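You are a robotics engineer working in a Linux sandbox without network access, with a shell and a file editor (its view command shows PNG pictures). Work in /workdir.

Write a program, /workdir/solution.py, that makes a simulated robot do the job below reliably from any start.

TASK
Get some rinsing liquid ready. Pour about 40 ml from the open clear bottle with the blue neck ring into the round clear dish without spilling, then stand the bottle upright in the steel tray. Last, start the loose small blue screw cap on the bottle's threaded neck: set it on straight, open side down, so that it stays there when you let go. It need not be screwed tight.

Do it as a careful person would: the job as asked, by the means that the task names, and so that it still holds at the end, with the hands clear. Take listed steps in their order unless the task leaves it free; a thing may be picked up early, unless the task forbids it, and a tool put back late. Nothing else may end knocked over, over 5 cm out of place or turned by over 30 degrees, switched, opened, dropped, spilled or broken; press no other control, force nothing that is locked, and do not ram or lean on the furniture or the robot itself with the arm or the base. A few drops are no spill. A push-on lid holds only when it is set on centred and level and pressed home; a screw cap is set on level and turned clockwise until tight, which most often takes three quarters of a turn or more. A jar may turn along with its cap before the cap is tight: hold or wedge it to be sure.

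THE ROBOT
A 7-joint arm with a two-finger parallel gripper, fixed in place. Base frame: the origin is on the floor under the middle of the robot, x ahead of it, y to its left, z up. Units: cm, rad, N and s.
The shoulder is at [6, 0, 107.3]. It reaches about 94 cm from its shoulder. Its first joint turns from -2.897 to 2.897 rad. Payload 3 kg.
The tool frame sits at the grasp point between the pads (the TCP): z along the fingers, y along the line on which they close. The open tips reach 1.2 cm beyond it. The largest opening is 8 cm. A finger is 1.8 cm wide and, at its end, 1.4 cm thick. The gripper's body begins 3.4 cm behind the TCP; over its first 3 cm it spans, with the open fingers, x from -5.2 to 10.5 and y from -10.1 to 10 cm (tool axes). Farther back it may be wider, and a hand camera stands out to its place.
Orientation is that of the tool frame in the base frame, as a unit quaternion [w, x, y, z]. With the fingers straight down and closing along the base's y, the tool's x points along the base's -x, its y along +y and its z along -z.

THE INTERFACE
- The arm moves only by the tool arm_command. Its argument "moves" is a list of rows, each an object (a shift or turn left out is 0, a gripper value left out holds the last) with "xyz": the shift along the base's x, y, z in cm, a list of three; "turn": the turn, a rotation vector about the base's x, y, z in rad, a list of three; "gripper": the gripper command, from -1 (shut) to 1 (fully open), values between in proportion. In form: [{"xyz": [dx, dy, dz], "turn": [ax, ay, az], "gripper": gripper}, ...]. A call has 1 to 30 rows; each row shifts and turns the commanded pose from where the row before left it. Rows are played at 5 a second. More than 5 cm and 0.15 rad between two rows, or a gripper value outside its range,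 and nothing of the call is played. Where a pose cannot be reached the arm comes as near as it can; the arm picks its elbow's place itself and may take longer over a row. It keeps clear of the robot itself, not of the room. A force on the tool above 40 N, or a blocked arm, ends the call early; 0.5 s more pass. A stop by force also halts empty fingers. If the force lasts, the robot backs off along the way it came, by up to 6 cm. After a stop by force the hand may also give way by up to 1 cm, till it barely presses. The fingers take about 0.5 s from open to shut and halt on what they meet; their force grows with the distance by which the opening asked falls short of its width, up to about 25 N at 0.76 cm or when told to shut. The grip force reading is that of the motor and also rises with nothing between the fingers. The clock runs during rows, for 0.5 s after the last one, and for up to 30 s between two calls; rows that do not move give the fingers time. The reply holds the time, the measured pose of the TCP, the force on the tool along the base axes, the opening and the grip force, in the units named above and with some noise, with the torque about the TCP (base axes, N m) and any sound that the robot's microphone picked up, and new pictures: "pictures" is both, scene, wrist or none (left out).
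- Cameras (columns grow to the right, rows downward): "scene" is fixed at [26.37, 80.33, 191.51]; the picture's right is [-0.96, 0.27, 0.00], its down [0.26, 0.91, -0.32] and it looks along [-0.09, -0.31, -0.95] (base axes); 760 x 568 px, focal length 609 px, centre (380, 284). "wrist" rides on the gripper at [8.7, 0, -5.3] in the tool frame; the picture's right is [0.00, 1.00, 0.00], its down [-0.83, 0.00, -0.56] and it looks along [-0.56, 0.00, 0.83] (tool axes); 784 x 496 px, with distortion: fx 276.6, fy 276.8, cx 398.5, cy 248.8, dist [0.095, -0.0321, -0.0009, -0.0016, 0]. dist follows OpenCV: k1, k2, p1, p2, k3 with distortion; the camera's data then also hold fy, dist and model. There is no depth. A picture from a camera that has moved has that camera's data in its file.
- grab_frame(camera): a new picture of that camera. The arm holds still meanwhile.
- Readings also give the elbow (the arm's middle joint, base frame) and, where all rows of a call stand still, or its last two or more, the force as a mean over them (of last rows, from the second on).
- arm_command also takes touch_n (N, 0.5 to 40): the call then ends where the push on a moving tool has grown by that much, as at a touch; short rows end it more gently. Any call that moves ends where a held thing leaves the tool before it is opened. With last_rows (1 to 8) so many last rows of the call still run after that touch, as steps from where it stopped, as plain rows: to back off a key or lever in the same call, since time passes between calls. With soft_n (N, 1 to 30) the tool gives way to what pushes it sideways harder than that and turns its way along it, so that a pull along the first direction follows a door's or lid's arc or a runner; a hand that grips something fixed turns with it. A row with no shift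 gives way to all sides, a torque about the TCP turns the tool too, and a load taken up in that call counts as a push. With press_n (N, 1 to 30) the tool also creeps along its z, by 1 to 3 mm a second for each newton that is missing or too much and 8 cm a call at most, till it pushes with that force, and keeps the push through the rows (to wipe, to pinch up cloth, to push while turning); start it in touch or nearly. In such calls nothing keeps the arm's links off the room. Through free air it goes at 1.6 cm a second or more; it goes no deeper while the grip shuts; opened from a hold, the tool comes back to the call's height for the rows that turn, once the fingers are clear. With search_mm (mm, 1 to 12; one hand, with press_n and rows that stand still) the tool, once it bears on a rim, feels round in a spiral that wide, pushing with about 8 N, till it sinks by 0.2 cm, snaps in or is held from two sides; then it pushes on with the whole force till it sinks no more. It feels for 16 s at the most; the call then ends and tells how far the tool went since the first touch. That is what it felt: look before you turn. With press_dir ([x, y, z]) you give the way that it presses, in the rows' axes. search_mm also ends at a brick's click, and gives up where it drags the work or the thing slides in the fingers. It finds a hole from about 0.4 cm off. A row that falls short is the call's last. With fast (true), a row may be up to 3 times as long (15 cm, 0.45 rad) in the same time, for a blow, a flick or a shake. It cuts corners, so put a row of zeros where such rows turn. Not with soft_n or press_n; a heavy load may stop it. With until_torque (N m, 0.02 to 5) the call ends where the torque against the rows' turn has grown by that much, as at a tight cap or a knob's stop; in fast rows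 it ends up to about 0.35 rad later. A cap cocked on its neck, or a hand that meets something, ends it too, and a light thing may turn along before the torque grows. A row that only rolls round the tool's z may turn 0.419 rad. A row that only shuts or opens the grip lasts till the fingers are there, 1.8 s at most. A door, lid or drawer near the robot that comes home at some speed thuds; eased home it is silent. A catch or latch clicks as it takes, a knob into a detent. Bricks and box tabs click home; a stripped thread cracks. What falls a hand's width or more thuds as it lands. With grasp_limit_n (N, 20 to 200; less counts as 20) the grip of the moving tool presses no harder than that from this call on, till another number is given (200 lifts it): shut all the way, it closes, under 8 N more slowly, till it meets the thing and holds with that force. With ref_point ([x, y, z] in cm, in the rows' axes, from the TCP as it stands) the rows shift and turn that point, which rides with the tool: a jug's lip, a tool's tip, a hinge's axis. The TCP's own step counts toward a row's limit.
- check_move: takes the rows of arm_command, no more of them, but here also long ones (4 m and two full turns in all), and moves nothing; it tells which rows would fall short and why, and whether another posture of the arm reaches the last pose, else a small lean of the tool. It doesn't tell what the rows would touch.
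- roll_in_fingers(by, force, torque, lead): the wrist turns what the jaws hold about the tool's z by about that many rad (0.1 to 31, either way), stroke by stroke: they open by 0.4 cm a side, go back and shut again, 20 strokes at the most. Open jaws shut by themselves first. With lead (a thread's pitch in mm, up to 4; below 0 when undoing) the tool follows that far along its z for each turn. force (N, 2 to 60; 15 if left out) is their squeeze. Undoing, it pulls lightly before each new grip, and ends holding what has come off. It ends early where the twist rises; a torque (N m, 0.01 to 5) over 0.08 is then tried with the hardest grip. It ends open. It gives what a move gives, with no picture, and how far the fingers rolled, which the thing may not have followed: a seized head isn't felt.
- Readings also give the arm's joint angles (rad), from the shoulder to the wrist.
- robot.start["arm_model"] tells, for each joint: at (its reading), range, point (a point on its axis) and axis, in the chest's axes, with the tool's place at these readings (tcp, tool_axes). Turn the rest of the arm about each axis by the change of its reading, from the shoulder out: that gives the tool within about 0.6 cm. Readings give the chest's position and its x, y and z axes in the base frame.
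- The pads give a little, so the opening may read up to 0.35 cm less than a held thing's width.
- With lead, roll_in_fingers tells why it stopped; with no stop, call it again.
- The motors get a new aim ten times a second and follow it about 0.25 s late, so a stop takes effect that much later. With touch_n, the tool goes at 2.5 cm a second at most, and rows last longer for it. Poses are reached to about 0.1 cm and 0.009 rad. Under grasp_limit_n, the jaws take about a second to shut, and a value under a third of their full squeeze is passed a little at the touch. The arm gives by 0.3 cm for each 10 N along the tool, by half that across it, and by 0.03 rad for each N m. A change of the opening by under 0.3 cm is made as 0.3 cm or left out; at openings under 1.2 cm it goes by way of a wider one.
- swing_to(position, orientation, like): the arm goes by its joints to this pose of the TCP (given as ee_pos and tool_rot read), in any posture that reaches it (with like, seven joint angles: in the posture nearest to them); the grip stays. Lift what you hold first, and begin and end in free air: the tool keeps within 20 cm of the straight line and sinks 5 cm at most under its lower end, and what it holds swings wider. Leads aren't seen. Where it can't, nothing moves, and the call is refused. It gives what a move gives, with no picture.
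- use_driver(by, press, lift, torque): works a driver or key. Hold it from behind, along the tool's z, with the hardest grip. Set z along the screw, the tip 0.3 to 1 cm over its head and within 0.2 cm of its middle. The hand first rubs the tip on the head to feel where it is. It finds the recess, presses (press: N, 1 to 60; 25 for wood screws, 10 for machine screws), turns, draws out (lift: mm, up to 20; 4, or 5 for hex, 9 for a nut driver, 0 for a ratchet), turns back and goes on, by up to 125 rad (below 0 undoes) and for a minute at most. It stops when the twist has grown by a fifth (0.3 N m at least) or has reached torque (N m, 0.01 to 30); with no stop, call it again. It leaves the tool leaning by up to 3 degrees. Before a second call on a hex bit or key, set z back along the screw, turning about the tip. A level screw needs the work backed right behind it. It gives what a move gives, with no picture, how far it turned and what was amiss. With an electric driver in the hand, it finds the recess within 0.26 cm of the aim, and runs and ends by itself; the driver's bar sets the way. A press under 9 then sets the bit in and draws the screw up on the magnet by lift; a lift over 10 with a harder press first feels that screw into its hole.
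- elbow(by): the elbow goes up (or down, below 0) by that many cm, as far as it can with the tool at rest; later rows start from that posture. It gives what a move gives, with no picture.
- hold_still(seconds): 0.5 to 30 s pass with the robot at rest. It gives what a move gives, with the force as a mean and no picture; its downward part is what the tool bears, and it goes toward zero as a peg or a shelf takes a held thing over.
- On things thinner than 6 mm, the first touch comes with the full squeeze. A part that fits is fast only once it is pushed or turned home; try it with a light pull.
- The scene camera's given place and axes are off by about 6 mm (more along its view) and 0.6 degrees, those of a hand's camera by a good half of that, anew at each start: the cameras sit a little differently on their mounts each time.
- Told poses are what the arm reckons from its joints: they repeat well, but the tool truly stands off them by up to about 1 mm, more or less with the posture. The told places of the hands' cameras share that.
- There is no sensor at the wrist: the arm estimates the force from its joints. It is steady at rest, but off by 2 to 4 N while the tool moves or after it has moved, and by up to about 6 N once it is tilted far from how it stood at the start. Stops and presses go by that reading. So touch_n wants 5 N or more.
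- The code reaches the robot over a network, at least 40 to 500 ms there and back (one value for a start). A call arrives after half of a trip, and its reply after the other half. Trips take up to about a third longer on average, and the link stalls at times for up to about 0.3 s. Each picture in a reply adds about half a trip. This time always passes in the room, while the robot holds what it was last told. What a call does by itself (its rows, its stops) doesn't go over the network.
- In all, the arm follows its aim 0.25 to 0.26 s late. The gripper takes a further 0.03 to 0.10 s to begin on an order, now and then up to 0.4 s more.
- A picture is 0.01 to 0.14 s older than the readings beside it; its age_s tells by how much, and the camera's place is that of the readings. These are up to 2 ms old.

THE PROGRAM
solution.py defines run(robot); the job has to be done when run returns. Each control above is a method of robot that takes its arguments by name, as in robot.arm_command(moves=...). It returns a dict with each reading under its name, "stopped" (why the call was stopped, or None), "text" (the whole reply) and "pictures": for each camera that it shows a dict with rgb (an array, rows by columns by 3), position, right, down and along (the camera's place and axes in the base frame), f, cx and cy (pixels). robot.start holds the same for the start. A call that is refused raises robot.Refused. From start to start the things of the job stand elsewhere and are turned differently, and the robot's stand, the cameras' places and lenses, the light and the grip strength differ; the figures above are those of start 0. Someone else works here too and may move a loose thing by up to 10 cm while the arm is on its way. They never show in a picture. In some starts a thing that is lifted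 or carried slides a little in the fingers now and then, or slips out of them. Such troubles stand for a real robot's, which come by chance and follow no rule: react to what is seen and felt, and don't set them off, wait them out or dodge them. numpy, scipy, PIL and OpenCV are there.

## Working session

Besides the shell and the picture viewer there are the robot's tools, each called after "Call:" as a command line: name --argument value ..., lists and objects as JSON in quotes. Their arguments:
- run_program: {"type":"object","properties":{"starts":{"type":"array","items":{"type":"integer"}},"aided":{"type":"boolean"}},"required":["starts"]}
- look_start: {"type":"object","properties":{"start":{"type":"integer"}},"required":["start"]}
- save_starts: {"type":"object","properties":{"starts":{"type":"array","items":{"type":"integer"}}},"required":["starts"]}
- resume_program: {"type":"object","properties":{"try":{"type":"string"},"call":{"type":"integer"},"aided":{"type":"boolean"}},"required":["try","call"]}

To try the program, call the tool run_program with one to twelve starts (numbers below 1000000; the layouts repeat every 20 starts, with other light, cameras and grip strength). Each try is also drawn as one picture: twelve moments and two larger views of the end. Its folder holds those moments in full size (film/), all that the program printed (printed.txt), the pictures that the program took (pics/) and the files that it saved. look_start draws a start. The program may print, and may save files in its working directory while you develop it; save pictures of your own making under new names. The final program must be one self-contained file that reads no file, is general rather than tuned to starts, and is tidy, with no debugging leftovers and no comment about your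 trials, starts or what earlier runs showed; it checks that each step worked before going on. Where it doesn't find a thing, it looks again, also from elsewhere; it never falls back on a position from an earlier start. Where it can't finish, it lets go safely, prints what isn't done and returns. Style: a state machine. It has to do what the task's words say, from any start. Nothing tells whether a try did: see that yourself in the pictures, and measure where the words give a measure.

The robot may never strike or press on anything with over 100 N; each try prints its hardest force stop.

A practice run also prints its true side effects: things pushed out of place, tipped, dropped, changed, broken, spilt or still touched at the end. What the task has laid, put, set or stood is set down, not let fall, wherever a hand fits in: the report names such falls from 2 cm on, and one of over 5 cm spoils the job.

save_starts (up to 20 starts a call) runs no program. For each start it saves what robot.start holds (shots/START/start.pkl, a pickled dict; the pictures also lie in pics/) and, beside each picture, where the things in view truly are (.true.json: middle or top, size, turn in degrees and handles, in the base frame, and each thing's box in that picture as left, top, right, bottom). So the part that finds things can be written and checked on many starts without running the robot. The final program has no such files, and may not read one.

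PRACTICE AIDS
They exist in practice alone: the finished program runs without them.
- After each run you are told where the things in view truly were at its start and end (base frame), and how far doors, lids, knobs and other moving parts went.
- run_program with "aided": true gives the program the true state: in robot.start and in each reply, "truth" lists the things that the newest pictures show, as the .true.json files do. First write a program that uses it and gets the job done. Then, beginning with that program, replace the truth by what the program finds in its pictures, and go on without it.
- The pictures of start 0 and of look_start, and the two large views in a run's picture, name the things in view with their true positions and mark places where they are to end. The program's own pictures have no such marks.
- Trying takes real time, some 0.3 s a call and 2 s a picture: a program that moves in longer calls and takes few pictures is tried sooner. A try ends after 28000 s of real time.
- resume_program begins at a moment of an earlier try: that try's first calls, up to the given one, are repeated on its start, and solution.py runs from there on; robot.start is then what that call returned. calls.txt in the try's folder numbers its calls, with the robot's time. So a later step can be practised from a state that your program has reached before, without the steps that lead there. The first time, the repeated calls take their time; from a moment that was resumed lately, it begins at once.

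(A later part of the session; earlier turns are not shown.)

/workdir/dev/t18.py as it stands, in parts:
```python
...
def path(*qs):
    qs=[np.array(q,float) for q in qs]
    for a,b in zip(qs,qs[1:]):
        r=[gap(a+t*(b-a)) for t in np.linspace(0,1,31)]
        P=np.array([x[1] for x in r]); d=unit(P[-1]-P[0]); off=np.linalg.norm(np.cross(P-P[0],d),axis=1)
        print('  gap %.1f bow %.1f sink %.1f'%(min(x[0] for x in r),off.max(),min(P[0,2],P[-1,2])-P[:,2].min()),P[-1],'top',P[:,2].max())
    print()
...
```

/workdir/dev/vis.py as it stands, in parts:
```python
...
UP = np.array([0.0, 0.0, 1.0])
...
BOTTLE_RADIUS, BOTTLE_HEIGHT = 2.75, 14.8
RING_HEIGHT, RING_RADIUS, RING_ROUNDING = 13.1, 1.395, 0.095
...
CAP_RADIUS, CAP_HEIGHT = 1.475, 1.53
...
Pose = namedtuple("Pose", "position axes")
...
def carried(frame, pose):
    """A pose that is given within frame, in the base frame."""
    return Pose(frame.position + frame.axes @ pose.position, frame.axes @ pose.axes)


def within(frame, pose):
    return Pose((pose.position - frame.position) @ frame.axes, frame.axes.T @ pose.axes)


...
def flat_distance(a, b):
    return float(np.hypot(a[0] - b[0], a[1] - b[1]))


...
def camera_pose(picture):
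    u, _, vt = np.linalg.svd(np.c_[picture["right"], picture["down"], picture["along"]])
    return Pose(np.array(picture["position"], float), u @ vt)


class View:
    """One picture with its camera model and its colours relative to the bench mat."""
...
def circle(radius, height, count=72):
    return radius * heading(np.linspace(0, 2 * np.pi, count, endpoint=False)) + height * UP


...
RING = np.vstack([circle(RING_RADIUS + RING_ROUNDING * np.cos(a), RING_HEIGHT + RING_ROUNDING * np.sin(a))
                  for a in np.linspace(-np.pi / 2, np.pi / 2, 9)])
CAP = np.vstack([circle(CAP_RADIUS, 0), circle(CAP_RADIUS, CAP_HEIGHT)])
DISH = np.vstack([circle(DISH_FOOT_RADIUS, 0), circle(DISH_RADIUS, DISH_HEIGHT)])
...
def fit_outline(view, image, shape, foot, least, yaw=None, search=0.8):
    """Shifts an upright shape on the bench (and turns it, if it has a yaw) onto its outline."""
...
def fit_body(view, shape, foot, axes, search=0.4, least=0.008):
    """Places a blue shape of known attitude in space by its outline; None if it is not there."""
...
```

View /workdir/pics/v.png

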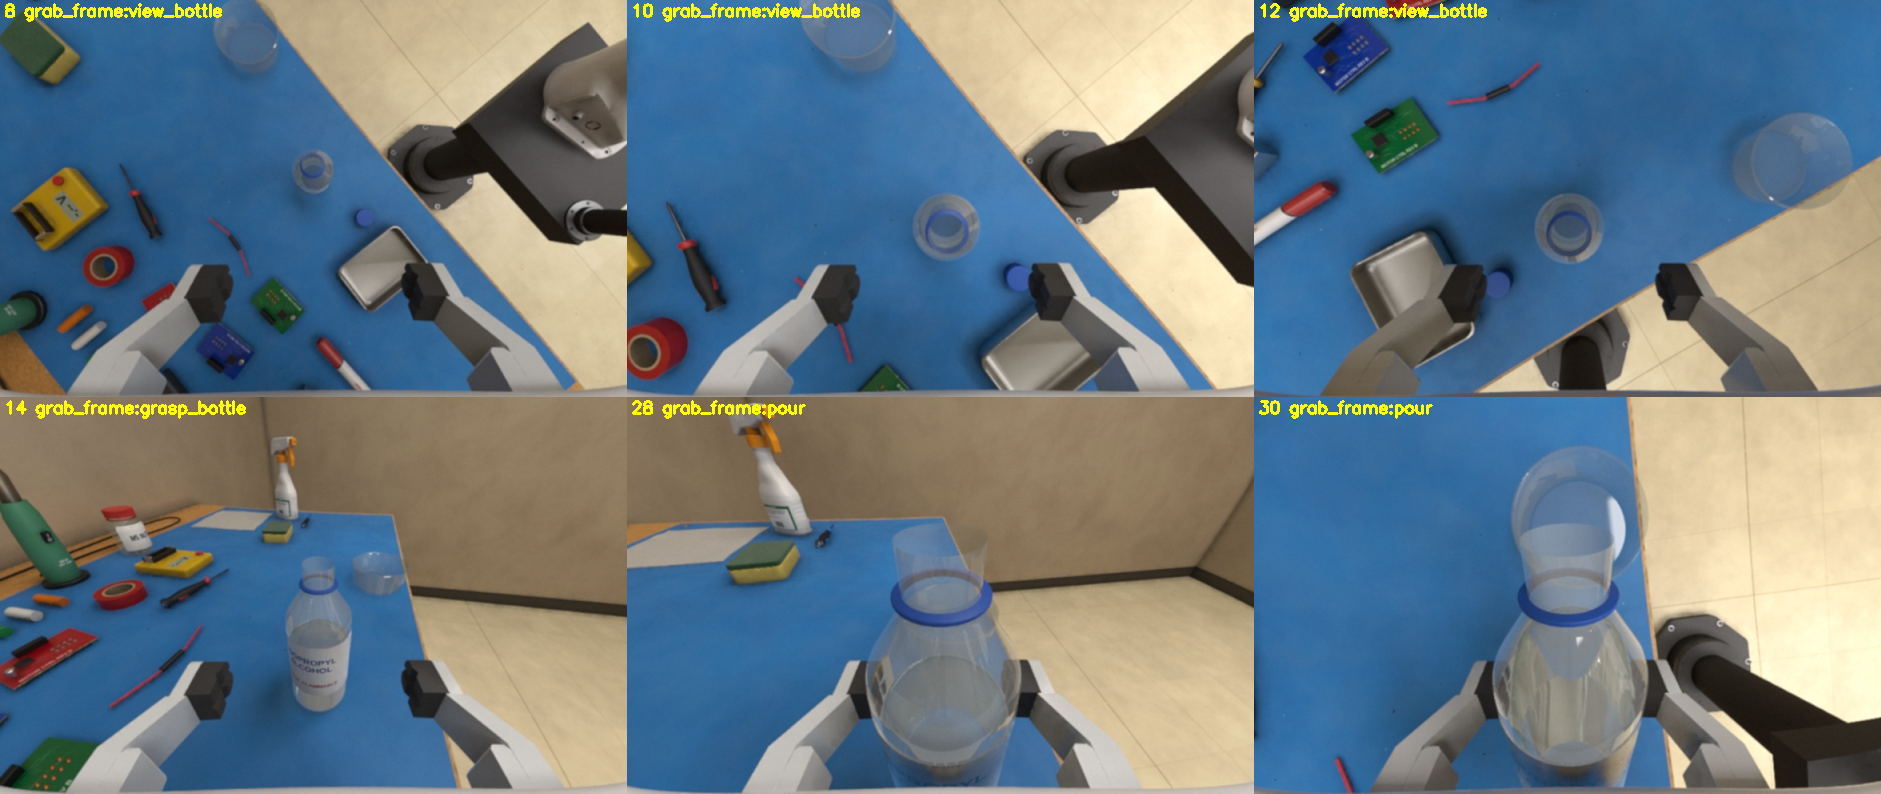

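```bash
cd /workdir/dev; cat > t38.py <<'E'
import pickle,sys,glob,os,numpy as np,cv2
from vis import *
np.set_printoptions(precision=2,suppress=True,linewidth=190)
def peeks(pattern):
  for r in sorted(sum((glob.glob('/workdir/runs/'+p) for p in pattern),[])):
    if not os.path.exists(r+'/log.pkl'): continue
    L=pickle.load(open(r+'/log.pkl','rb')); start=L[0]; w,x,y,z=start['tool_rot']
    cam=within(Pose(np.array(start['ee_pos']),Rotation.from_quat([x,y,z,w]).as_matrix()),camera_pose(start['pictures']['wrist']))
    true=next((np.array(t['centre']) for l in L[::-1] for t in l.get('truth',[]) if t['name']=='rinsing dish'),None); n=0
    for i,l in enumerate(L):
        st=l.get('state')
        if st and st['carrying']=='bottle' and 'wrist' in l['pictures']:
            tool=Pose(*st['tool']); b=carried(tool,Pose(*st['held']))
            if 0.4<b.axes[2,2]<0.6 and n<2:
                n+=1; yield r.split('/')[-1],i,st,View(l['pictures']['wrist'],st['mount'],carried(tool,cam)),true
if __name__=='__main__':
  P=list(peeks(['019*','020*','027*'])); pickle.dump(P,open('peeks.pkl','wb'))
  for run,i,st,v,true in P:
    known=st['things']['dish'][0]; img=np.minimum(v.grey,0.6)
    a=fit_outline(v,img,DISH,known,0.02,search=1.0)
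    ms=[fit_outline(v,img,DISH,known+d,0.02,search=1.0) for d in np.vstack([np.zeros(3),circle(1.5,0,6)])]; m=max(ms,key=lambda s:s.score)
    wrong=max([s.score for s in ms if flat_distance(s.foot,true)>0.8],default=0)
    print(run[2:],i,'known %.2f'%flat_distance(known,true),'fit %.2f (%.2f)'%(flat_distance(a.foot,true),a.score),'multi %.2f (%.2f) wrong %.2f'%(flat_distance(m.foot,true),m.score,wrong))
E
python3 t38.py | awk '{printf "%s | ", $0; if (NR%2==0) print ""}'
```

```text
9_start0 61 known 0.14 fit 0.05 (0.78) multi 0.05 (0.78) wrong 0.19 | 9_start0 107 known 0.12 fit 0.06 (0.78) multi 0.06 (0.78) wrong 0.36 | 
9_start10 25 known 0.33 fit 0.03 (0.74) multi 0.03 (0.74) wrong 0.22 | 9_start10 41 known 0.03 fit 0.06 (0.94) multi 0.06 (0.96) wrong 0.25 | 
9_start11 23 known 0.05 fit 0.07 (0.68) multi 0.07 (0.68) wrong 0.35 | 9_start11 39 known 0.07 fit 0.04 (0.68) multi 0.04 (0.68) wrong 0.40 | 
9_start12 51 known 0.54 fit 0.06 (0.75) multi 0.07 (0.78) wrong 0.00 | 9_start12 101 known 0.37 fit 0.05 (0.74) multi 0.05 (0.74) wrong 0.22 | 
9_start14 23 known 0.05 fit 0.07 (0.69) multi 0.07 (0.69) wrong 0.24 | 9_start14 71 known 0.09 fit 0.08 (0.64) multi 0.08 (0.64) wrong 0.28 | 
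9_start16 25 known 0.12 fit 0.05 (0.79) multi 0.05 (0.79) wrong 0.00 | 9_start16 43 known 0.05 fit 0.07 (0.78) multi 0.07 (0.78) wrong 0.26 | 
9_start3 23 known 0.19 fit 0.17 (0.76) multi 0.17 (0.78) wrong 0.19 | 9_start3 37 known 0.17 fit 0.18 (0.76) multi 0.18 (0.76) wrong 0.24 | 
9_start4 32 known 0.03 fit 0.07 (0.79) multi 0.07 (0.79) wrong 0.26 | 9_start4 50 known 0.07 fit 0.05 (0.79) multi 0.05 (0.79) wrong 0.39 | 
9_start6 25 known 0.29 fit 0.10 (0.78) multi 0.10 (0.78) wrong 0.21 | 9_start6 128 known 0.27 fit 0.14 (0.76) multi 0.14 (0.76) wrong 0.25 | 
9_start7 25 known 0.20 fit 0.16 (0.79) multi 0.16 (0.79) wrong 0.28 | 9_start7 77 known 0.35 fit 0.14 (0.81) multi 0.14 (0.81) wrong 0.26 | 
9_start8 24 known 0.26 fit 0.05 (0.61) multi 0.05 (0.61) wrong 0.21 | 9_start8 38 known 0.05 fit 0.03 (0.56) multi 0.03 (0.56) wrong 0.32 | 
9_start9 27 known 2.35 fit 2.43 (0.33) multi 0.07 (0.78) wrong 0.33 | 9_start9 34 known 0.07 fit 0.09 (0.90) multi 0.09 (0.90) wrong 0.22 | 
0_start0 37 known 0.09 fit 0.07 (0.78) multi 0.07 (0.78) wrong 0.35 | 0_start0 52 known 0.07 fit 0.10 (0.78) multi 0.10 (0.78) wrong 0.25 | 
0_start12 31 known 0.39 fit 0.07 (0.81) multi 0.07 (0.81) wrong 0.29 | 0_start12 95 known 0.07 fit 0.11 (0.78) multi 0.11 (0.78) wrong 0.33 | 
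0_start13 29 known 0.07 fit 0.03 (0.76) multi 0.03 (0.76) wrong 0.28 | 0_start13 46 known 0.03 fit 0.06 (0.76) multi 0.06 (0.76) wrong 0.28 | 
0_start15 31 known 1.18 fit 0.04 (0.75) multi 0.04 (0.75) wrong 0.21 | 0_start15 46 known 0.04 fit 0.07 (0.79) multi 0.07 (0.79) wrong 0.28 | 
0_start17 31 known 0.57 fit 0.03 (0.69) multi 0.03 (0.69) wrong 0.25 | 0_start17 48 known 0.03 fit 0.06 (0.65) multi 0.06 (0.67) wrong 0.33 | 
0_start18 29 known 0.27 fit 0.06 (0.78) multi 0.06 (0.78) wrong 0.24 | 0_start18 46 known 0.06 fit 0.12 (0.81) multi 0.12 (0.81) wrong 0.28 | 
0_start19 29 known 0.04 fit 0.02 (0.76) multi 0.02 (0.76) wrong 0.22 | 0_start19 46 known 0.02 fit 0.04 (0.78) multi 0.04 (0.78) wrong 0.32 | 
0_start35 39 known 0.21 fit 0.08 (0.78) multi 0.08 (0.78) wrong 0.24 | 0_start35 131 known 0.08 fit 0.06 (0.79) multi 0.06 (0.79) wrong 0.24 | 
0_start4 37 known 0.09 fit 0.03 (0.76) multi 0.03 (0.76) wrong 0.25 | 0_start4 56 known 0.03 fit 0.05 (0.76) multi 0.05 (0.76) wrong 0.42 | 
0_start7 31 known 0.10 fit 0.17 (0.78) multi 0.17 (0.78) wrong 0.21 | 0_start7 48 known 0.17 fit 0.17 (0.78) multi 0.17 (0.78) wrong 0.25 | 
0_start8 29 known 0.26 fit 0.03 (0.65) multi 0.03 (0.65) wrong 0.17 | 0_start8 44 known 0.03 fit 0.04 (0.62) multi 0.04 (0.62) wrong 0.31 | 
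0_start9 29 known 0.25 fit 0.03 (0.88) multi 0.03 (0.88) wrong 0.25 | 0_start9 46 known 0.03 fit 0.10 (0.83) multi 0.10 (0.83) wrong 0.21 | 
7_start21 29 known 0.27 fit 0.11 (0.78) multi 0.11 (0.78) wrong 0.00 | 7_start21 44 known 0.11 fit 0.15 (0.78) multi 0.15 (0.78) wrong 0.31 | 
7_start22 27 known 0.12 fit 0.05 (0.78) multi 0.05 (0.79) wrong 0.24 | 7_start22 44 known 0.05 fit 0.06 (0.78) multi 0.06 (0.78) wrong 0.26 | 
7_start23 27 known 0.17 fit 0.15 (0.79) multi 0.15 (0.79) wrong 0.29 | 7_start23 44 known 0.15 fit 0.15 (0.78) multi 0.14 (0.79) wrong 0.32 | 
7_start25 30 known 0.83 fit 0.19 (0.85) multi 0.19 (0.85) wrong 0.21 | 7_start25 47 known 0.19 fit 0.21 (0.78) multi 0.21 (0.79) wrong 0.32 | 
7_start26 28 known 0.15 fit 0.03 (0.76) multi 0.03 (0.76) wrong 0.29 | 7_start26 45 known 0.03 fit 0.02 (0.76) multi 0.02 (0.76) wrong 0.32 | 
7_start27 31 known 0.08 fit 0.04 (0.78) multi 0.04 (0.78) wrong 0.28 | 7_start27 48 known 0.04 fit 0.04 (0.79) multi 0.04 (0.79) wrong 0.31 | 
7_start28 30 known 1.60 fit 2.28 (0.36) multi 0.09 (0.60) wrong 0.36 | 7_start28 70 known 1.62 fit 2.34 (0.38) multi 0.06 (0.60) wrong 0.38 | 
7_start29 29 known 0.05 fit 0.03 (0.76) multi 0.03 (0.76) wrong 0.35 | 7_start29 77 known 0.10 fit 0.03 (0.78) multi 0.03 (0.79) wrong 0.40 | 
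7_start30 29 known 0.13 fit 0.10 (0.76) multi 0.10 (0.76) wrong 0.32 | 7_start30 48 known 0.10 fit 0.14 (0.76) multi 0.14 (0.76) wrong 0.31 | 
7_start31 28 known 0.11 fit 0.04 (0.67) multi 0.04 (0.67) wrong 0.31 | 7_start31 43 known 0.04 fit 0.04 (0.67) multi 0.04 (0.67) wrong 0.28 | 
7_start32 31 known 1.18 fit 0.06 (0.78) multi 0.06 (0.78) wrong 0.36 | 7_start32 50 known 0.06 fit 0.07 (0.78) multi 0.07 (0.79) wrong 0.29 | 
7_start33 29 known 0.16 fit 0.06 (0.74) multi 0.06 (0.74) wrong 0.24 | 7_start33 46 known 0.06 fit 0.06 (0.75) multi 0.06 (0.75) wrong 0.26 | 
```

```bash
cd /workdir/dev; cat > t39.py <<'E'
import pickle,sys,numpy as np
from vis import *
np.set_printoptions(precision=2,suppress=True,linewidth=190)
for run in sys.argv[1:]:
    L=pickle.load(open(f'/workdir/runs/{run}/log.pkl','rb')); last=None
    for i,l in enumerate(L):
        if 'ee_pos' in l: last=l
        if l['tag']=='grab_frame:set_cap':
            g=lambda n:[t for t in last['truth'] if t['name']==n and t['centre'][2]<103 and abs(t['centre'][1]-last['ee_pos'][1])<5][0]
            c,b=g('lid'),g('alcohol bottle'); w,x,y,z=last['tool_rot']; R=Rotation.from_quat([x,y,z,w]).as_matrix()
            print(run[4:],i,'ee',last['ee_pos'],'cap',c['centre'],c['tilt'],'bot',b['centre'],b['tilt'],'d(tool)',((np.array(c['centre'])-b['centre'])@R)[:2],'ee-b',((np.array(last['ee_pos'])-b['centre'])@R)[:2],last['ft_force'],last['wrist_torque'],'z',R[:,2])
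    print(c,b)
E
python3 t39.py 027_start23 027_start27
```

```text
start23 108 ee [32.21, 42.96, 102.66] cap [32.1, 43.1, 101.9] 3 bot [32.2, 42.9, 93.8] 1 d(tool) [-0.22 -0.11] ee-b [-0.04 -0.08] [0.1, -0.7, 8.9] [-0.1, 0.14, 0.06] z [ 0.  0. -1.]
start23 113 ee [32.28, 42.84, 102.71] cap [32.2, 42.9, 102.0] 0 bot [32.1, 43.0, 93.8] 0 d(tool) [ 0.06 -0.01] ee-b [ 0.16 -0.02] [-0.9, 0.0, 9.6] [0.15, -0.05, 0.08] z [-0.01  0.01 -1.  ]
start23 118 ee [32.08, 43.02, 102.73] cap [31.9, 43.1, 102.0] 1 bot [32.1, 42.9, 93.8] 0 d(tool) [-0.29 -0.03] ee-b [-0.1  -0.09] [0.6, -1.0, 8.4] [0.15, 0.03, -0.12] z [ 0.  0. -1.]
start23 123 ee [32.31, 43.07, 102.73] cap [32.2, 43.2, 102.0] 1 bot [32.1, 43.0, 93.8] 0 d(tool) [-0.09 -0.22] ee-b [ 0.07 -0.2 ] [-0.3, -1.6, 10.1] [0.13, 0.17, 0.13] z [-0.  0. -1.]
start23 128 ee [32.11, 42.85, 102.72] cap [32.0, 42.9, 102.0] 1 bot [32.2, 43.0, 93.8] 0 d(tool) [-0.12  0.15] ee-b [-0.01  0.11] [-0.4, -0.5, 9.2] [0.06, 0.0, 0.08] z [ 0.    0.01 -1.  ]
start23 133 ee [32.44, 42.76, 102.72] cap [32.3, 42.9, 102.0] 0 bot [32.1, 43.0, 93.8] 1 d(tool) [ 0.14 -0.08] ee-b [ 0.33 -0.07] [0.6, -0.8, 10.5] [0.17, 0.1, -0.06] z [-0.01  0.01 -1.  ]
start23 138 ee [31.96, 43.13, 102.74] cap [31.8, 43.2, 102.0] 1 bot [32.2, 43.0, 93.8] 0 d(tool) [-0.44  0.08] ee-b [-0.28  0.03] [-0.5, -0.7, 11.6] [-0.06, -0.11, 0.15] z [ 0.  0. -1.]
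start23 143 ee [32.43, 43.05, 102.73] cap [32.3, 43.1, 102.0] 0 bot [32.2, 43.0, 93.8] 0 d(tool) [-0.04 -0.12] ee-b [ 0.09 -0.17] [-0.8, -1.6, 8.5] [0.07, 0.08, 0.19] z [-0.01  0.   -1.  ]
start23 148 ee [32.01, 42.99, 102.71] cap [31.9, 43.1, 102.0] 1 bot [32.2, 43.1, 93.8] 0 d(tool) [-0.26  0.16] ee-b [-0.11  0.16] [0.5, -1.3, 11.8] [0.28, 0.11, 0.11] z [ 0.    0.01 -1.  ]
start23 153 ee [32.22, 42.71, 102.74] cap [32.1, 42.8, 102.0] 0 bot [32.2, 43.0, 93.8] 0 d(tool) [-0.01  0.17] ee-b [0.13 0.16] [0.9, 0.0, 8.4] [0.33, 0.09, -0.01] z [-0.    0.01 -1.  ]
start23 158 ee [32.17, 43.11, 102.71] cap [32.0, 43.2, 102.0] 1 bot [32.2, 43.0, 93.8] 0 d(tool) [-0.29 -0.05] ee-b [-0.11 -0.1 ] [0.4, -1.4, 10.5] [0.14, 0.02, 0.16] z [ 0.  0. -1.]
start23 195 ee [32.33, 42.97, 102.25] cap [32.2, 43.1, 101.5] 0 bot [32.2, 43.0, 93.8] 0 d(tool) [-0.05 -0.08] ee-b [ 0.13 -0.07] [1.5, 0.7, -1.0] [0.18, 0.12, 0.32] z [ 0. -0. -1.]
{'name': 'lid', 'centre': [32.2, 43.1, 101.5], 'size': [3.0, 3.0, 1.6], 'yaw': -48.0, 'tilt': 0, 'foot_top_z': [100.7, 102.3]} {'name': 'alcohol bottle', 'centre': [32.2, 43.0, 93.8], 'size': [5.6, 5.6, 14.8], 'yaw': -145.0, 'tilt': 0, 'foot_top_z': [86.4, 101.2]}
start27 103 ee [10.52, 70.99, 102.64] cap [10.5, 71.0, 102.0] 0 bot [10.6, 70.9, 93.8] 0 d(tool) [-0.13 -0.02] ee-b [-0.11 -0.03] [-0.5, -0.4, 10.4] [0.01, 0.14, 0.06] z [ 0.  0. -1.]
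start27 108 ee [10.65, 70.87, 102.66] cap [10.6, 70.9, 102.0] 0 bot [10.5, 70.9, 93.8] 0 d(tool) [ 0.04 -0.09] ee-b [ 0.1  -0.11] [-1.1, 0.3, 8.8] [-0.2, 0.17, 0.03] z [-0.  0. -1.]
start27 113 ee [10.45, 71.07, 102.66] cap [10.4, 71.1, 102.0] 0 bot [10.6, 70.9, 93.8] 0 d(tool) [-0.26 -0.03] ee-b [-0.2  -0.05] [-0.2, 1.1, 7.0] [-0.34, -0.19, 0.08] z [ 0.  0. -1.]
start27 118 ee [10.61, 71.12, 102.67] cap [10.6, 71.1, 102.0] 0 bot [10.5, 70.9, 93.8] 0 d(tool) [-0.07 -0.23] ee-b [-0.08 -0.25] [-1.1, -0.3, 9.2] [-0.21, 0.02, 0.11] z [ 0.  0. -1.]
start27 123 ee [10.46, 70.81, 102.67] cap [10.4, 70.8, 102.0] 0 bot [10.6, 70.9, 93.8] 0 d(tool) [-0.08  0.16] ee-b [-0.04  0.11] [-0.6, 1.2, 8.1] [-0.15, 0.15, 0.21] z [ 0.  0. -1.]
start27 128 ee [10.73, 70.78, 102.66] cap [10.7, 70.8, 102.0] 0 bot [10.5, 70.9, 93.8] 0 d(tool) [ 0.19 -0.09] ee-b [ 0.22 -0.1 ] [-1.1, 0.1, 10.5] [-0.02, 0.1, 0.13] z [-0.  0. -1.]
start27 133 ee [10.38, 71.16, 102.66] cap [10.3, 71.2, 102.0] 0 bot [10.5, 70.9, 93.8] 0 d(tool) [-0.33 -0.12] ee-b [-0.25 -0.15] [-0.4, 0.5, 10.0] [-0.32, -0.33, 0.12] z [ 0.01  0.   -1.  ]
start27 138 ee [10.75, 70.89, 102.67] cap [10.7, 70.9, 102.0] 0 bot [10.5, 70.9, 93.8] 0 d(tool) [ 0.12 -0.16] ee-b [ 0.16 -0.19] [-0.1, 0.1, 8.5] [0.09, 0.12, 0.2] z [-0.  0. -1.]
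start27 143 ee [10.38, 70.98, 102.65] cap [10.3, 71.0, 102.0] 0 bot [10.6, 70.9, 93.8] 0 d(tool) [-0.27  0.09] ee-b [-0.19  0.05] [-1.2, -0.8, 8.3] [-0.05, -0.13, 0.19] z [ 0.01  0.   -1.  ]
start27 148 ee [10.48, 70.75, 102.64] cap [10.5, 70.7, 102.0] 0 bot [10.6, 70.9, 93.8] 0 d(tool) [0.04 0.15] ee-b [-0.01  0.13] [-0.6, 0.5, 7.7] [-0.02, 0.11, 0.13] z [ 0.    0.01 -1.  ]
start27 153 ee [10.52, 71.16, 102.67] cap [10.5, 71.2, 102.0] 0 bot [10.6, 70.9, 93.8] 0 d(tool) [-0.28 -0.18] ee-b [-0.24 -0.17] [-0.9, 1.7, 9.8] [-0.36, -0.05, 0.33] z [ 0.  0. -1.]
start27 191 ee [10.59, 70.96, 102.26] cap [10.6, 70.9, 101.5] 0 bot [10.6, 70.9, 93.8] 0 d(tool) [0.03 0.  ] ee-b [-0.01 -0.03] [-0.3, 0.0, 1.5] [0.11, 0.1, 0.18] z [ 0. -0. -1.]
{'name': 'lid', 'centre': [10.6, 70.9, 101.5], 'size': [3.0, 3.0, 1.6], 'yaw': 7.0, 'tilt': 0, 'foot_top_z': [100.7, 102.3]} {'name': 'alcohol bottle', 'centre': [10.6, 70.9, 93.8], 'size': [5.6, 5.6, 14.8], 'yaw': 7.0, 'tilt': 0, 'foot_top_z': [86.4, 101.2]}
```

```bash
cd /workdir/dev; cat > t40.py <<'E'
import pickle,sys,glob,os,numpy as np
from vis import *
np.set_printoptions(precision=2,suppress=True,linewidth=190)
def onplane(v,p,z): return v.position+(p-v.position)*(z-v.position[2])/(p[2]-v.position[2])
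for r in sorted(sum((glob.glob('/workdir/runs/'+p) for p in sys.argv[1:]),[])):
    if not os.path.exists(r+'/log.pkl'): continue
    L=pickle.load(open(r+'/log.pkl','rb')); start=L[0]; w,x,y,z=start['tool_rot']
    cam=within(Pose(np.array(start['ee_pos']),Rotation.from_quat([x,y,z,w]).as_matrix()),camera_pose(start['pictures']['wrist']))
    for i,l in enumerate(L):
        if l['tag']=='grab_frame:set_cap':
            st=l['state']; tool=Pose(*st['tool']); c=carried(tool,Pose(*st['held'])); b=st['things']['bottle'][0]
            v=View(l['pictures']['wrist'],st['mount'],carried(tool,cam))
            R=fit_body(v,RING,b,np.eye(3)); C=fit_body(v,CAP,c.position,c.axes,0.4,0.004)
            dz=c.position[2]-b[2]-BOTTLE_HEIGHT; pre=np.array(L[i-2]['ee_pos'])+c.position-tool.position
            if R is None or C is None: print(r[-11:],i,'none'); continue
            ring=onplane(v,R+RING_HEIGHT*UP,b[2]+RING_HEIGHT)
            zc=(b[2]+BOTTLE_HEIGHT if dz>-0.32 else c.position[2])+CAP_HEIGHT/2
            cap=onplane(v,C+CAP_HEIGHT/2*UP,zc)
            print(r[-11:],i,'IN ' if dz<-0.32 else 'rim','dz %.2f'%dz,'pre',((pre-b)@tool.axes)[:2],'now',((c.position-b)@tool.axes)[:2],'ring moved',((ring-b)@tool.axes)[:2],'seen off',((cap-ring)@tool.axes)[:2])
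E
python3 t40.py '020*' '027*'
```

```text
/020_start0 127 IN  dz -0.53 pre [ 0.03 -0.04] now [-0.04 -0.08] ring moved [ 0.01 -0.06] seen off [-0.22 -0.02]
020_start12 253 IN  dz -0.57 pre [0.07 0.03] now [0.06 0.02] ring moved [ 0.08 -0.04] seen off [-0.12  0.06]
020_start13 106 rim dz 0.00 pre [ 0.13 -0.16] now [ 0.1  -0.19] ring moved [ 0.16 -0.2 ] seen off [-0.11  0.01]
020_start13 111 none
020_start15 104 none
020_start17 110 IN  dz -0.57 pre [0.04 0.09] now [0.04 0.09] ring moved [-0.01  0.04] seen off [0.03 0.05]
020_start18 106 IN  dz -0.57 pre [0.01 0.02] now [0.   0.06] ring moved [0.06 0.04] seen off [-0.09  0.02]
020_start19 131 IN  dz -0.62 pre [-0.   -0.01] now [-0.01  0.12] ring moved [-0.01  0.04] seen off [-0.07  0.11]
020_start35 208 IN  dz -0.57 pre [0.09 0.06] now [0.08 0.04] ring moved [0.14 0.03] seen off [-0.08  0.02]
/020_start4 116 IN  dz -0.54 pre [-0.09 -0.01] now [-0.11  0.03] ring moved [-0.06 -0.01] seen off [-0.13  0.04]
/020_start7 101 rim dz -0.01 pre [-0.08 -0.1 ] now [-0.08 -0.11] ring moved [-0.02 -0.03] seen off [-0.1 -0.1]
/020_start7 106 IN  dz -0.63 pre [ 0.02 -0.03] now [ 0.03 -0.01] ring moved [-0.01 -0.01] seen off [-0.01 -0.01]
/020_start8 132 IN  dz -0.58 pre [ 0.14 -0.1 ] now [ 0.11 -0.14] ring moved [ 0.1  -0.09] seen off [-0.07 -0.03]
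/020_start9 113 IN  dz -0.51 pre [-0.01  0.07] now [0.03 0.07] ring moved [0.07 0.02] seen off [-0.17  0.04]
027_start21 103 rim dz -0.02 pre [-0.05 -0.18] now [-0.06 -0.19] ring moved [-0.02 -0.15] seen off [-0.08 -0.01]
027_start21 108 IN  dz -0.57 pre [ 0.03 -0.07] now [ 0.04 -0.01] ring moved [-0.03 -0.07] seen off [0.01 0.09]
027_start22 117 IN  dz -0.58 pre [-0.03 -0.05] now [-0.04 -0.07] ring moved [-0.02 -0.07] seen off [-0.08 -0.  ]
027_start23 108 rim dz -0.07 pre [-0.03 -0.04] now [-0.02 -0.15] ring moved [ 0.09 -0.14] seen off [ 0.02 -0.  ]
027_start23 113 rim dz -0.02 pre [ 0.02 -0.08] now [-0.02 -0.09] ring moved [-0.17 -0.07] seen off [ 0.16 -0.02]
027_start23 118 rim dz 0.00 pre [-0.15 -0.04] now [-0.14 -0.08] ring moved [ 0.04 -0.08] seen off [-0.21  0.01]
027_start23 123 rim dz 0.00 pre [-0.06 -0.14] now [-0.07 -0.25] ring moved [-0.01 -0.13] seen off [-0.07 -0.1 ]
027_start23 128 rim dz -0.01 pre [-0.04 -0.03] now [-0.07 -0.05] ring moved [-0.01 -0.2 ] seen off [-0.07  0.15]
027_start23 133 rim dz -0.01 pre [ 0.26 -0.05] now [ 0.15 -0.14] ring moved [-0.19 -0.17] seen off [0.33 0.03]
027_start23 138 rim dz 0.01 pre [-0.34 -0.06] now [-0.32 -0.12] ring moved [ 0.04 -0.18] seen off [-0.39  0.06]
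027_start23 143 rim dz 0.00 pre [ 0.09 -0.12] now [ 0.02 -0.27] ring moved [-0.04 -0.14] seen off [ 0.04 -0.13]
027_start23 148 rim dz -0.02 pre [-0.2   0.07] now [-0.23 -0.06] ring moved [-0.02 -0.31] seen off [-0.2   0.25]
027_start23 153 rim dz 0.01 pre [0.1  0.07] now [0.04 0.  ] ring moved [-0.11 -0.25] seen off [0.11 0.25]
027_start23 158 rim dz -0.02 pre [-0.16 -0.22] now [-0.15 -0.24] ring moved [ 0.05 -0.22] seen off [-0.19 -0.02]
027_start23 195 IN  dz -0.48 pre [ 0.14 -0.04] now [ 0.13 -0.03] ring moved [ 0.08 -0.  ] seen off [ 0.09 -0.03]
027_start25 109 IN  dz -0.54 pre [ 0.03 -0.08] now [ 0.02 -0.06] ring moved [ 0.05 -0.07] seen off [-0.06 -0.02]
027_start26 107 IN  dz -0.51 pre [0.   0.01] now [ 0.01 -0.03] ring moved [ 0.03 -0.03] seen off [-0.04  0.  ]
027_start27 103 rim dz -0.11 pre [-0.07 -0.05] now [-0.05 -0.09] ring moved [ 0.07 -0.05] seen off [-0.07 -0.04]
027_start27 108 rim dz -0.09 pre [ 0.14 -0.12] now [ 0.05 -0.1 ] ring moved [-0.11 -0.03] seen off [ 0.18 -0.05]
027_start27 113 rim dz -0.09 pre [-0.13 -0.09] now [-0.13 -0.11] ring moved [ 0.08 -0.06] seen off [-0.19 -0.03]
027_start27 118 rim dz -0.08 pre [-0.07 -0.22] now [-0.11 -0.24] ring moved [-0.03 -0.03] seen off [-0.07 -0.2 ]
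027_start27 123 rim dz -0.08 pre [0.01 0.05] now [0.   0.02] ring moved [ 0.01 -0.12] seen off [-0.    0.16]
027_start27 128 rim dz -0.09 pre [ 0.24 -0.07] now [ 0.17 -0.09] ring moved [-0.08 -0.05] seen off [ 0.26 -0.03]
027_start27 133 rim dz -0.09 pre [-0.21 -0.16] now [-0.25 -0.16] ring moved [ 0.01 -0.09] seen off [-0.24 -0.06]
027_start27 138 rim dz -0.08 pre [ 0.07 -0.22] now [ 0.11 -0.19] ring moved [-0.06 -0.05] seen off [ 0.17 -0.12]
027_start27 143 rim dz -0.10 pre [-0.14 -0.01] now [-0.13 -0.03] ring moved [ 0.08 -0.11] seen off [-0.17  0.09]
027_start27 148 rim dz -0.11 pre [0.06 0.07] now [0.02 0.03] ring moved [-0.06 -0.15] seen off [0.12 0.19]
027_start27 153 rim dz -0.08 pre [-0.2  -0.23] now [-0.18 -0.25] ring moved [ 0.01 -0.09] seen off [-0.19 -0.14]
027_start27 191 IN  dz -0.51 pre [0.05 0.03] now [ 0.06 -0.05] ring moved [ 0.04 -0.02] seen off [ 0.05 -0.03]
027_start29 142 IN  dz -0.54 pre [-0.01 -0.01] now [-0.03  0.01] ring moved [-0.05 -0.01] seen off [-0.17  0.12]
027_start30 112 rim dz 0.00 pre [-0.07 -0.13] now [-0.02 -0.17] ring moved [ 0.08 -0.1 ] seen off [-0.1  -0.06]
027_start30 117 IN  dz -0.56 pre [ 0.09 -0.  ] now [ 0.09 -0.06] ring moved [-0.02 -0.02] seen off [ 0.12 -0.02]
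027_start31 104 IN  dz -0.60 pre [-0.04  0.07] now [-0.05  0.05] ring moved [-0.01  0.02] seen off [-0.17 -0.  ]
027_start32 114 IN  dz -0.53 pre [-0.08  0.02] now [-0.01  0.05] ring moved [-0.02  0.  ] seen off [0.01 0.04]
027_start33 106 IN  dz -0.63 pre [0.13 0.02] now [ 0.13 -0.03] ring moved [0.12 0.02] seen off [-0.01 -0.06]
```

```bash
cd /workdir/dev; cat > t41.py <<'E'
import pickle,sys,glob,os,numpy as np
from vis import *
np.set_printoptions(precision=2,suppress=True,linewidth=190,sign=' ',floatmode='fixed')
for r in sorted(sum((glob.glob('/workdir/runs/'+p) for p in sys.argv[1:]),[])):
    L=pickle.load(open(r+'/log.pkl','rb'));n=0
    for i,l in enumerate(L):
        if l['tag']=='grab_frame:set_cap' and n<3:
            n+=1
            P=[np.array(L[k]['ee_pos']) for k in (i-3,i-2,i-1)]
            c=sum(np.array(m['xyz']) for m in L[i-2]['kw']['moves']); goal=P[0]+c
            print(r[-11:],i,'before',P[0]-goal,'after',P[1]-goal,'dip',P[2]-goal,len(L[i-2]['kw']['moves']))
E
python3 t41.py '020*' '027*'
```

```text
/020_start0 127 before [ 0.02 -0.01 -0.03] after [ 0.03 -0.02 -0.03] dip [-0.05  0.01 -0.88] 1
020_start12 253 before [-0.04  0.04  0.04] after [ 0.04 -0.06 -0.06] dip [ 0.03 -0.05 -0.92] 1
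020_start13 106 before [ 0.04  0.03  0.04] after [ 0.00  0.04  0.01] dip [-0.04  0.04 -0.35] 1
020_start13 111 before [-0.05  0.03 -0.01] after [ 0.07 -0.03  0.00] dip [ 0.03 -0.04 -0.85] 1
020_start15 104 before [ 0.00  0.03  0.00] after [-0.01  0.03  0.02] dip [ 0.01  0.01 -0.92] 1
020_start17 110 before [-0.04  0.01  0.01] after [ 0.04 -0.04 -0.03] dip [ 0.04 -0.04 -0.92] 1
020_start18 106 before [ 0.01  0.00  0.03] after [ 0.01  0.00  0.00] dip [-0.01 -0.04 -0.92] 1
020_start19 131 before [ 0.03  0.03  0.02] after [ 0.04  0.03  0.03] dip [-0.04 -0.07 -0.97] 1
020_start35 208 before [ 0.01  0.01 -0.04] after [ 0.01  0.01 -0.03] dip [-0.00  0.01 -0.92] 1
/020_start4 116 before [-0.02  0.01  0.03] after [-0.02  0.00  0.03] dip [ 0.02 -0.03 -0.89] 1
/020_start7 101 before [ 0.01 -0.03 -0.06] after [-0.01  0.06  0.05] dip [-0.01  0.07 -0.36] 1
/020_start7 106 before [ 0.04 -0.03  0.02] after [-0.09  0.08 -0.10] dip [-0.09  0.06 -0.98] 1
/020_start8 132 before [-0.03 -0.04 -0.01] after [ 0.08  0.00  0.03] dip [ 0.05  0.05 -0.93] 1
/020_start9 113 before [ 0.06 -0.00 -0.04] after [-0.07 -0.01 -0.03] dip [-0.03 -0.03 -0.86] 1
027_start21 103 before [ 0.02  0.02 -0.02] after [ 0.02  0.01 -0.01] dip [ 0.03  0.03 -0.37] 1
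027_start21 108 before [ 0.05 -0.04 -0.03] after [-0.06  0.03  0.00] dip [-0.10  0.00 -0.92] 1
027_start22 117 before [ 0.04 -0.02 -0.00] after [ 0.03 -0.02  0.01] dip [ 0.01  0.00 -0.93] 1
027_start23 108 before [-0.01 -0.00  0.02] after [-0.02 -0.01  0.02] dip [ 0.06  0.07 -0.42] 1
027_start23 113 before [-0.01 -0.00  0.02] after [ 0.04  0.01  0.01] dip [ 0.02  0.05 -0.37] 1
027_start23 118 before [ 0.01  0.01 -0.10] after [ 0.01  0.00  0.05] dip [ 0.04  0.03 -0.35] 1
027_start25 109 before [-0.00  0.03 -0.05] after [-0.00  0.02  0.04] dip [-0.01  0.00 -0.89] 1
027_start26 107 before [-0.01 -0.01  0.00] after [-0.01 -0.00 -0.01] dip [ 0.02  0.03 -0.86] 1
027_start27 103 before [-0.01 -0.04  0.03] after [-0.06  0.07 -0.05] dip [-0.02  0.09 -0.46] 1
027_start27 108 before [-0.03 -0.03 -0.01] after [ 0.07  0.02 -0.01] dip [ 0.00  0.07 -0.44] 1
027_start27 113 before [ 0.01 -0.03 -0.06] after [ 0.00  0.04  0.03] dip [ 0.02  0.06 -0.44] 1
027_start29 142 before [ 0.03 -0.00  0.01] after [ 0.03  0.01  0.02] dip [-0.00 -0.00 -0.89] 1
027_start30 112 before [ 0.03 -0.04  0.01] after [-0.06  0.09 -0.03] dip [-0.02  0.14 -0.35] 1
027_start30 117 before [ 0.02 -0.05 -0.03] after [ 0.04  0.04 -0.05] dip [ 0.03  0.09 -0.91] 1
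027_start31 104 before [-0.01 -0.02  0.04] after [ 0.01 -0.02 -0.08] dip [-0.01 -0.01 -0.95] 1
027_start32 114 before [-0.05 -0.00 -0.02] after [-0.05 -0.00  0.02] dip [ 0.03 -0.02 -0.88] 1
027_start33 106 before [-0.03 -0.03  0.02] after [ 0.05  0.06  0.00] dip [ 0.02  0.09 -0.98] 1
```

```bash
cd /workdir/dev; sed -i "s/@tool.axes)\[:2\]/*[1,1,0]@tool.axes)[:2]/g" t40.py; python3 t40.py '019*' '020*' '027*' | sed 's/^.*start//' | awk '{$3="";$4=""; print}' | sed 's/ring moved/ring/; s/seen off/seen/'
```

```text
10 94   -0.46 pre [0.04 0.05] now [0.06 0.04] ring [-0.02 0.02] seen [-0.09 0.02]
11 93   -0.57 pre [-0. 0.03] now [-0. 0.05] ring [ 0.08 -0.02] seen [-0.09 0.05]
12 208   -0.56 pre [-0.02 -0.01] now [ 0.02 -0. ] ring [0.11 0.01] seen [-0.2 0.01]
14 129   -0.08 pre [-0. 0.05] now [0.06 0.01] ring [ 0.12 -0. ] seen [-0.07 0.04]
14 134   -0.56 pre [0.12 0.04] now [0.13 0.02] ring [0.04 0.01] seen [-0.03 0.04]
16 146   -0.49 pre [ 0.01 -0.06] now [ 0.02 -0.06] ring [0.02 0.01] seen [-0.06 -0.07]
3 92   -0.06 pre [-0.02 -0.01] now [ 0.1 -0.08] ring [ 0.16 -0.08] seen [-0.06 0.02]
3 97   -0.58 pre [ 0.13 -0.06] now [ 0.09 -0.03] ring [0.05 0.02] seen [-0.04 -0.04]
6 199   -0.51 pre [-0. -0.03] now [ 0. -0.03] ring [ 0.05 -0.02] seen [-0.23 -0. ]
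7 323   -0.53 pre [ 0.02 -0. ] now [ 0.01 -0. ] ring [0.03 0. ] seen [-0.06 -0.03]
8 89   -0.01 pre [ 0. -0.01] now [ 0.07 -0.03] ring [ 0.15 -0.01] seen [-0.03 -0.02]
8 94   -0.49 pre [ 0.17 -0.03] now [ 0.16 -0.04] ring [ 0.04 -0. ] seen [ 0.15 -0.03]
9 119   -0.63 pre [ 0.06 -0.01] now [ 0.03 -0.02] ring [0.07 0.02] seen [-0.19 -0.04]
0 127   -0.53 pre [0.03 0.02] now [-0.04 -0.02] ring [ 0.01 -0.01] seen [-0.22 -0.01]
12 253   -0.57 pre [0.03 0.06] now [0.02 0.05] ring [ 0.05 -0.01] seen [-0.12 0.07]
13 106   0.00 pre [ 0.04 -0.03] now [ 0.02 -0.06] ring [ 0.09 -0.09] seen [-0.12 0.03]
13 111  
15 104  
17 110   -0.57 pre [0.05 0.02] now [0.05 0.02] ring [ 0. -0.02] seen [0.04 0.05]
18 106   -0.57 pre [ 0.01 -0.01] now [-0. 0.03] ring [0.06 0.01] seen [-0.09 0.01]
19 131   -0.62 pre [ 0.02 -0.05] now [0.01 0.08] ring [0. 0.01] seen [-0.06 0.1 ]
35 208   -0.57 pre [0.01 0.01] now [ 0.01 -0. ] ring [ 0.08 -0.01] seen [-0.09 0.02]
4 116   -0.54 pre [-0. -0.02] now [-0.03 0.03] ring [ 0.01 -0.02] seen [-0.12 0.04]
7 101   -0.01 pre [-0.06 -0.05] now [-0.06 -0.05] ring [-0.01 0.02] seen [-0.1 -0.09]
7 106   -0.63 pre [0.03 0. ] now [0.04 0.02] ring [0. 0.01] seen [-0.01 -0.01]
8 132   -0.58 pre [ 0.08 -0.01] now [ 0.05 -0.06] ring [ 0.05 -0.01] seen [-0.07 -0.02]
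9 113   -0.51 pre [-0.05 0.05] now [-0.01 0.04] ring [ 0.04 -0. ] seen [-0.18 0.03]
21 103   -0.02 pre [-0. -0.03] now [-0.01 -0.05] ring [ 0.02 -0.03] seen [-0.07 0.01]
21 108   -0.57 pre [0.09 0.04] now [0.1 0.08] ring [0.03 0.02] seen [0.02 0.1 ]
22 117   -0.58 pre [0.03 0.02] now [ 0.01 -0.01] ring [ 0.03 -0.01] seen [-0.07 0.01]
23 108   -0.07 pre [-0. 0.01] now [ 0. -0.1] ring [ 0.11 -0.1 ] seen [0.02 0.01]
23 113   -0.02 pre [ 0.16 -0.04] now [ 0.12 -0.05] ring [-0.04 -0.03] seen [ 0.18 -0.01]
23 118   0.00 pre [-0.14 -0.01] now [-0.13 -0.06] ring [ 0.05 -0.06] seen [-0.2 0.01]
23 123   0.00 pre [ 0.01 -0.13] now [ 0. -0.24] ring [ 0.04 -0.12] seen [-0.06 -0.1 ]
23 128   -0.01 pre [0.04 0.08] now [-0. 0.05] ring [ 0.05 -0.11] seen [-0.06 0.16]
23 133   -0.01 pre [ 0.4 -0.01] now [ 0.3 -0.1] ring [-0.06 -0.14] seen [0.35 0.04]
23 138   0.01 pre [-0.32 0. ] now [-0.3 -0.06] ring [ 0.06 -0.13] seen [-0.39 0.07]
23 143   0.00 pre [ 0.18 -0.16] now [ 0.1 -0.3] ring [ 0.04 -0.17] seen [ 0.05 -0.13]
23 148   -0.02 pre [-0.14 0.15] now [-0.17 0.01] ring [ 0.03 -0.24] seen [-0.19 0.26]
23 153   0.01 pre [0.23 0.16] now [0.16 0.08] ring [-0. -0.18] seen [0.13 0.26]
23 158   -0.02 pre [-0.13 -0.16] now [-0.13 -0.18] ring [ 0.06 -0.17] seen [-0.18 -0.01]
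23 195   -0.48 pre [ 0.12 -0.03] now [ 0.11 -0.02] ring [0.05 0.01] seen [ 0.09 -0.03]
25 109   -0.54 pre [-0. -0.02] now [-0.01 -0.01] ring [ 0.02 -0.02] seen [-0.06 -0.01]
26 107   -0.51 pre [0. 0.01] now [ 0.01 -0.03] ring [ 0.03 -0.03] seen [-0.04 0. ]
27 103   -0.11 pre [-0.08 -0.01] now [-0.07 -0.05] ring [ 0.05 -0.02] seen [-0.08 -0.03]
27 108   -0.09 pre [ 0.19 -0.07] now [ 0.1 -0.06] ring [-0.07 0.01] seen [ 0.19 -0.04]
27 113   -0.09 pre [-0.17 -0.04] now [-0.17 -0.06] ring [ 0.05 -0.02] seen [-0.19 -0.02]
27 118   -0.08 pre [-0.06 -0.19] now [-0.1 -0.21] ring [-0.02 -0. ] seen [-0.07 -0.2 ]
27 123   -0.08 pre [0.02 0.15] now [0.01 0.11] ring [ 0.02 -0.03] seen [-0. 0.17]
27 128   -0.09 pre [ 0.29 -0.02] now [ 0.22 -0.05] ring [-0.04 -0.01] seen [ 0.27 -0.02]
27 133   -0.09 pre [-0.24 -0.08] now [-0.29 -0.08] ring [-0.02 -0.02] seen [-0.25 -0.04]
27 138   -0.08 pre [ 0.12 -0.18] now [ 0.16 -0.14] ring [-0.01 -0.01] seen [ 0.18 -0.11]
27 143   -0.10 pre [-0.17 0.07] now [-0.16 0.05] ring [ 0.05 -0.05] seen [-0.18 0.1 ]
27 148   -0.11 pre [0.1 0.18] now [0.06 0.14] ring [-0.02 -0.05] seen [0.13 0.21]
27 153   -0.08 pre [-0.2 -0.17] now [-0.19 -0.18] ring [ 0. -0.03] seen [-0.19 -0.13]
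27 191   -0.51 pre [-0.01 0.03] now [-0. -0.05] ring [-0.02 -0.02] seen [ 0.04 -0.03]
29 142   -0.54 pre [ 0.02 -0.02] now [-0.01 0.01] ring [-0.02 -0.01] seen [-0.16 0.12]
30 112   0.00 pre [-0.04 -0.1 ] now [ 0. -0.14] ring [ 0.1 -0.07] seen [-0.1 -0.05]
30 117   -0.56 pre [ 0.18 -0.03] now [ 0.18 -0.08] ring [ 0.06 -0.04] seen [ 0.13 -0.02]
31 104   -0.60 pre [0.01 0.02] now [-0.01 0. ] ring [ 0.03 -0.02] seen [-0.17 -0.01]
32 114   -0.53 pre [-0.05 -0.01] now [0.02 0.02] ring [ 0.01 -0.02] seen [0.01 0.03]
33 106   -0.63 pre [ 0.08 -0.01] now [ 0.08 -0.05] ring [ 0.07 -0. ] seen [-0.02 -0.06]
```

```bash
cd /workdir/runs; for r in 019* 020* 027*; do [ -f $r/full.txt ] && sed -n '/: grasp_cap/,/: bring_cap/p' $r/full.txt | grep "see cap" | sed -n 3p | tr -d '[]' | awk -v r=$r '{printf "%s z %s err %s %s | ", substr(r,10), $5, $9, $10}'; done; echo; for r in 019* 020* 027*; do [ -f $r/full.txt ] && sed -n '/: view_neck/,/: view_cap/p' $r/full.txt | grep "see bottle" | sed -n 4p | tr -d '[]' | awk '{printf "%s ", $5}'; done; echo;  for r in 019* 020* 027*; do [ -f $r/full.txt ] && grep -m1 "cap in hand" $r/full.txt | tr -d '[]' | awk '{printf "(%.2f %.2f h%.2f) ", $4,$6,$8}'; done
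```

```text
10 z 85.995 err 0.015 -0.039 | 11 z 86.066 err 0.004 -0.013 | 12 z 85.997 err 0.012 -0.029 | 14 z 86.037 err 0.056 -0.118 | 16 z 86.041 err 0.018 0.013 | 3 z 85.985 err -0.055 -0.107 | 4 z 86.042 err -0.065 0.093 | 6 z 86.012 err 0.075 -0.145 | 7 z 86.008 err 0.152 0.001 | 8 z 86.08 err 0.168 -0.023 | 9 z 86.007 err 0.023 -0.145 | 0 z 85.912 err 0.017 -0.011 | 12 z 85.999 err -0.021 -0.009 | 13 z 86.084 err 0.151 0.081 | 15 z 86.02 err 0.031 -0.028 | 17 z 86.009 err 0.01 -0.011 | 18 z 86. err -0.039 0.007 | 19 z 85.995 err 0.015 -0.014 | 35 z 86.031 err 0.071 0.033 | 4 z 86.02 err -0.052 0.054 | 7 z 86.025 err 0.167 -0.003 | 8 z 86.021 err -0.028 -0.012 | 9 z 86.011 err 0.119 -0.12 | 21 z 86.131 err 0.043 -0.197 | 22 z 85.971 err 0.078 -0.044 | 23 z 86.063 err 0.1 -0.171 | 25 z 85.961 err -0.122 0.022 | 26 z 86.022 err -0.029 -0.03 | 27 z 86.053 err 0.03 -0.045 | 29 z 86.018 err 0.089 -0.103 | 30 z 86.037 err 0.017 -0.062 | 31 z 86.062 err 0.079 0.069 | 32 z 86.072 err 0.003 0. | 33 z 86.14 err 0.113 0.058 | 
86.351 86.496 86.411 86.379 86.465 86.33 86.423 86.434 86.403 86.371 86.292 86.431 86.366 86.476 86.411 86.449 86.386 86.404 86.441 86.402 86.458 86.36 86.475 86.359 86.424 86.368 86.457 86.454 86.331 86.373 86.383 86.466 86.523 
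(-0.07 1.47 h-0.01) (0.01 1.55 h0.03) (-0.02 1.46 h-0.00) (-0.03 1.50 h0.03) (-0.07 1.50 h0.00) (-0.08 1.52 h0.02) (-0.02 1.42 h0.06) (0.00 1.55 h0.05) (-0.01 1.57 h0.11) (-0.16 1.52 h-0.01) (-0.02 1.47 h0.05) (-0.01 1.46 h-0.01) (-0.01 1.48 h0.07) (0.01 1.52 h0.01) (-0.07 1.47 h-0.02) (-0.04 1.48 h-0.01) (-0.12 1.52 h-0.04) (-0.02 1.55 h0.05) (-0.05 1.50 h-0.00) (-0.03 1.52 h0.07) (-0.02 1.50 h0.00) (-0.05 1.47 h0.04) (-0.13 1.60 h0.04) (-0.04 1.50 h0.05) (-0.05 1.60 h0.07) (-0.01 1.54 h0.04) (0.01 1.47 h0.01) (-0.05 1.48 h0.05) (-0.11 1.40 h-0.03) (-0.01 1.60 h0.10) (0.05 1.49 h0.09) (-0.07 1.57 h0.02) (-0.06 1.56 h0.01) 
```

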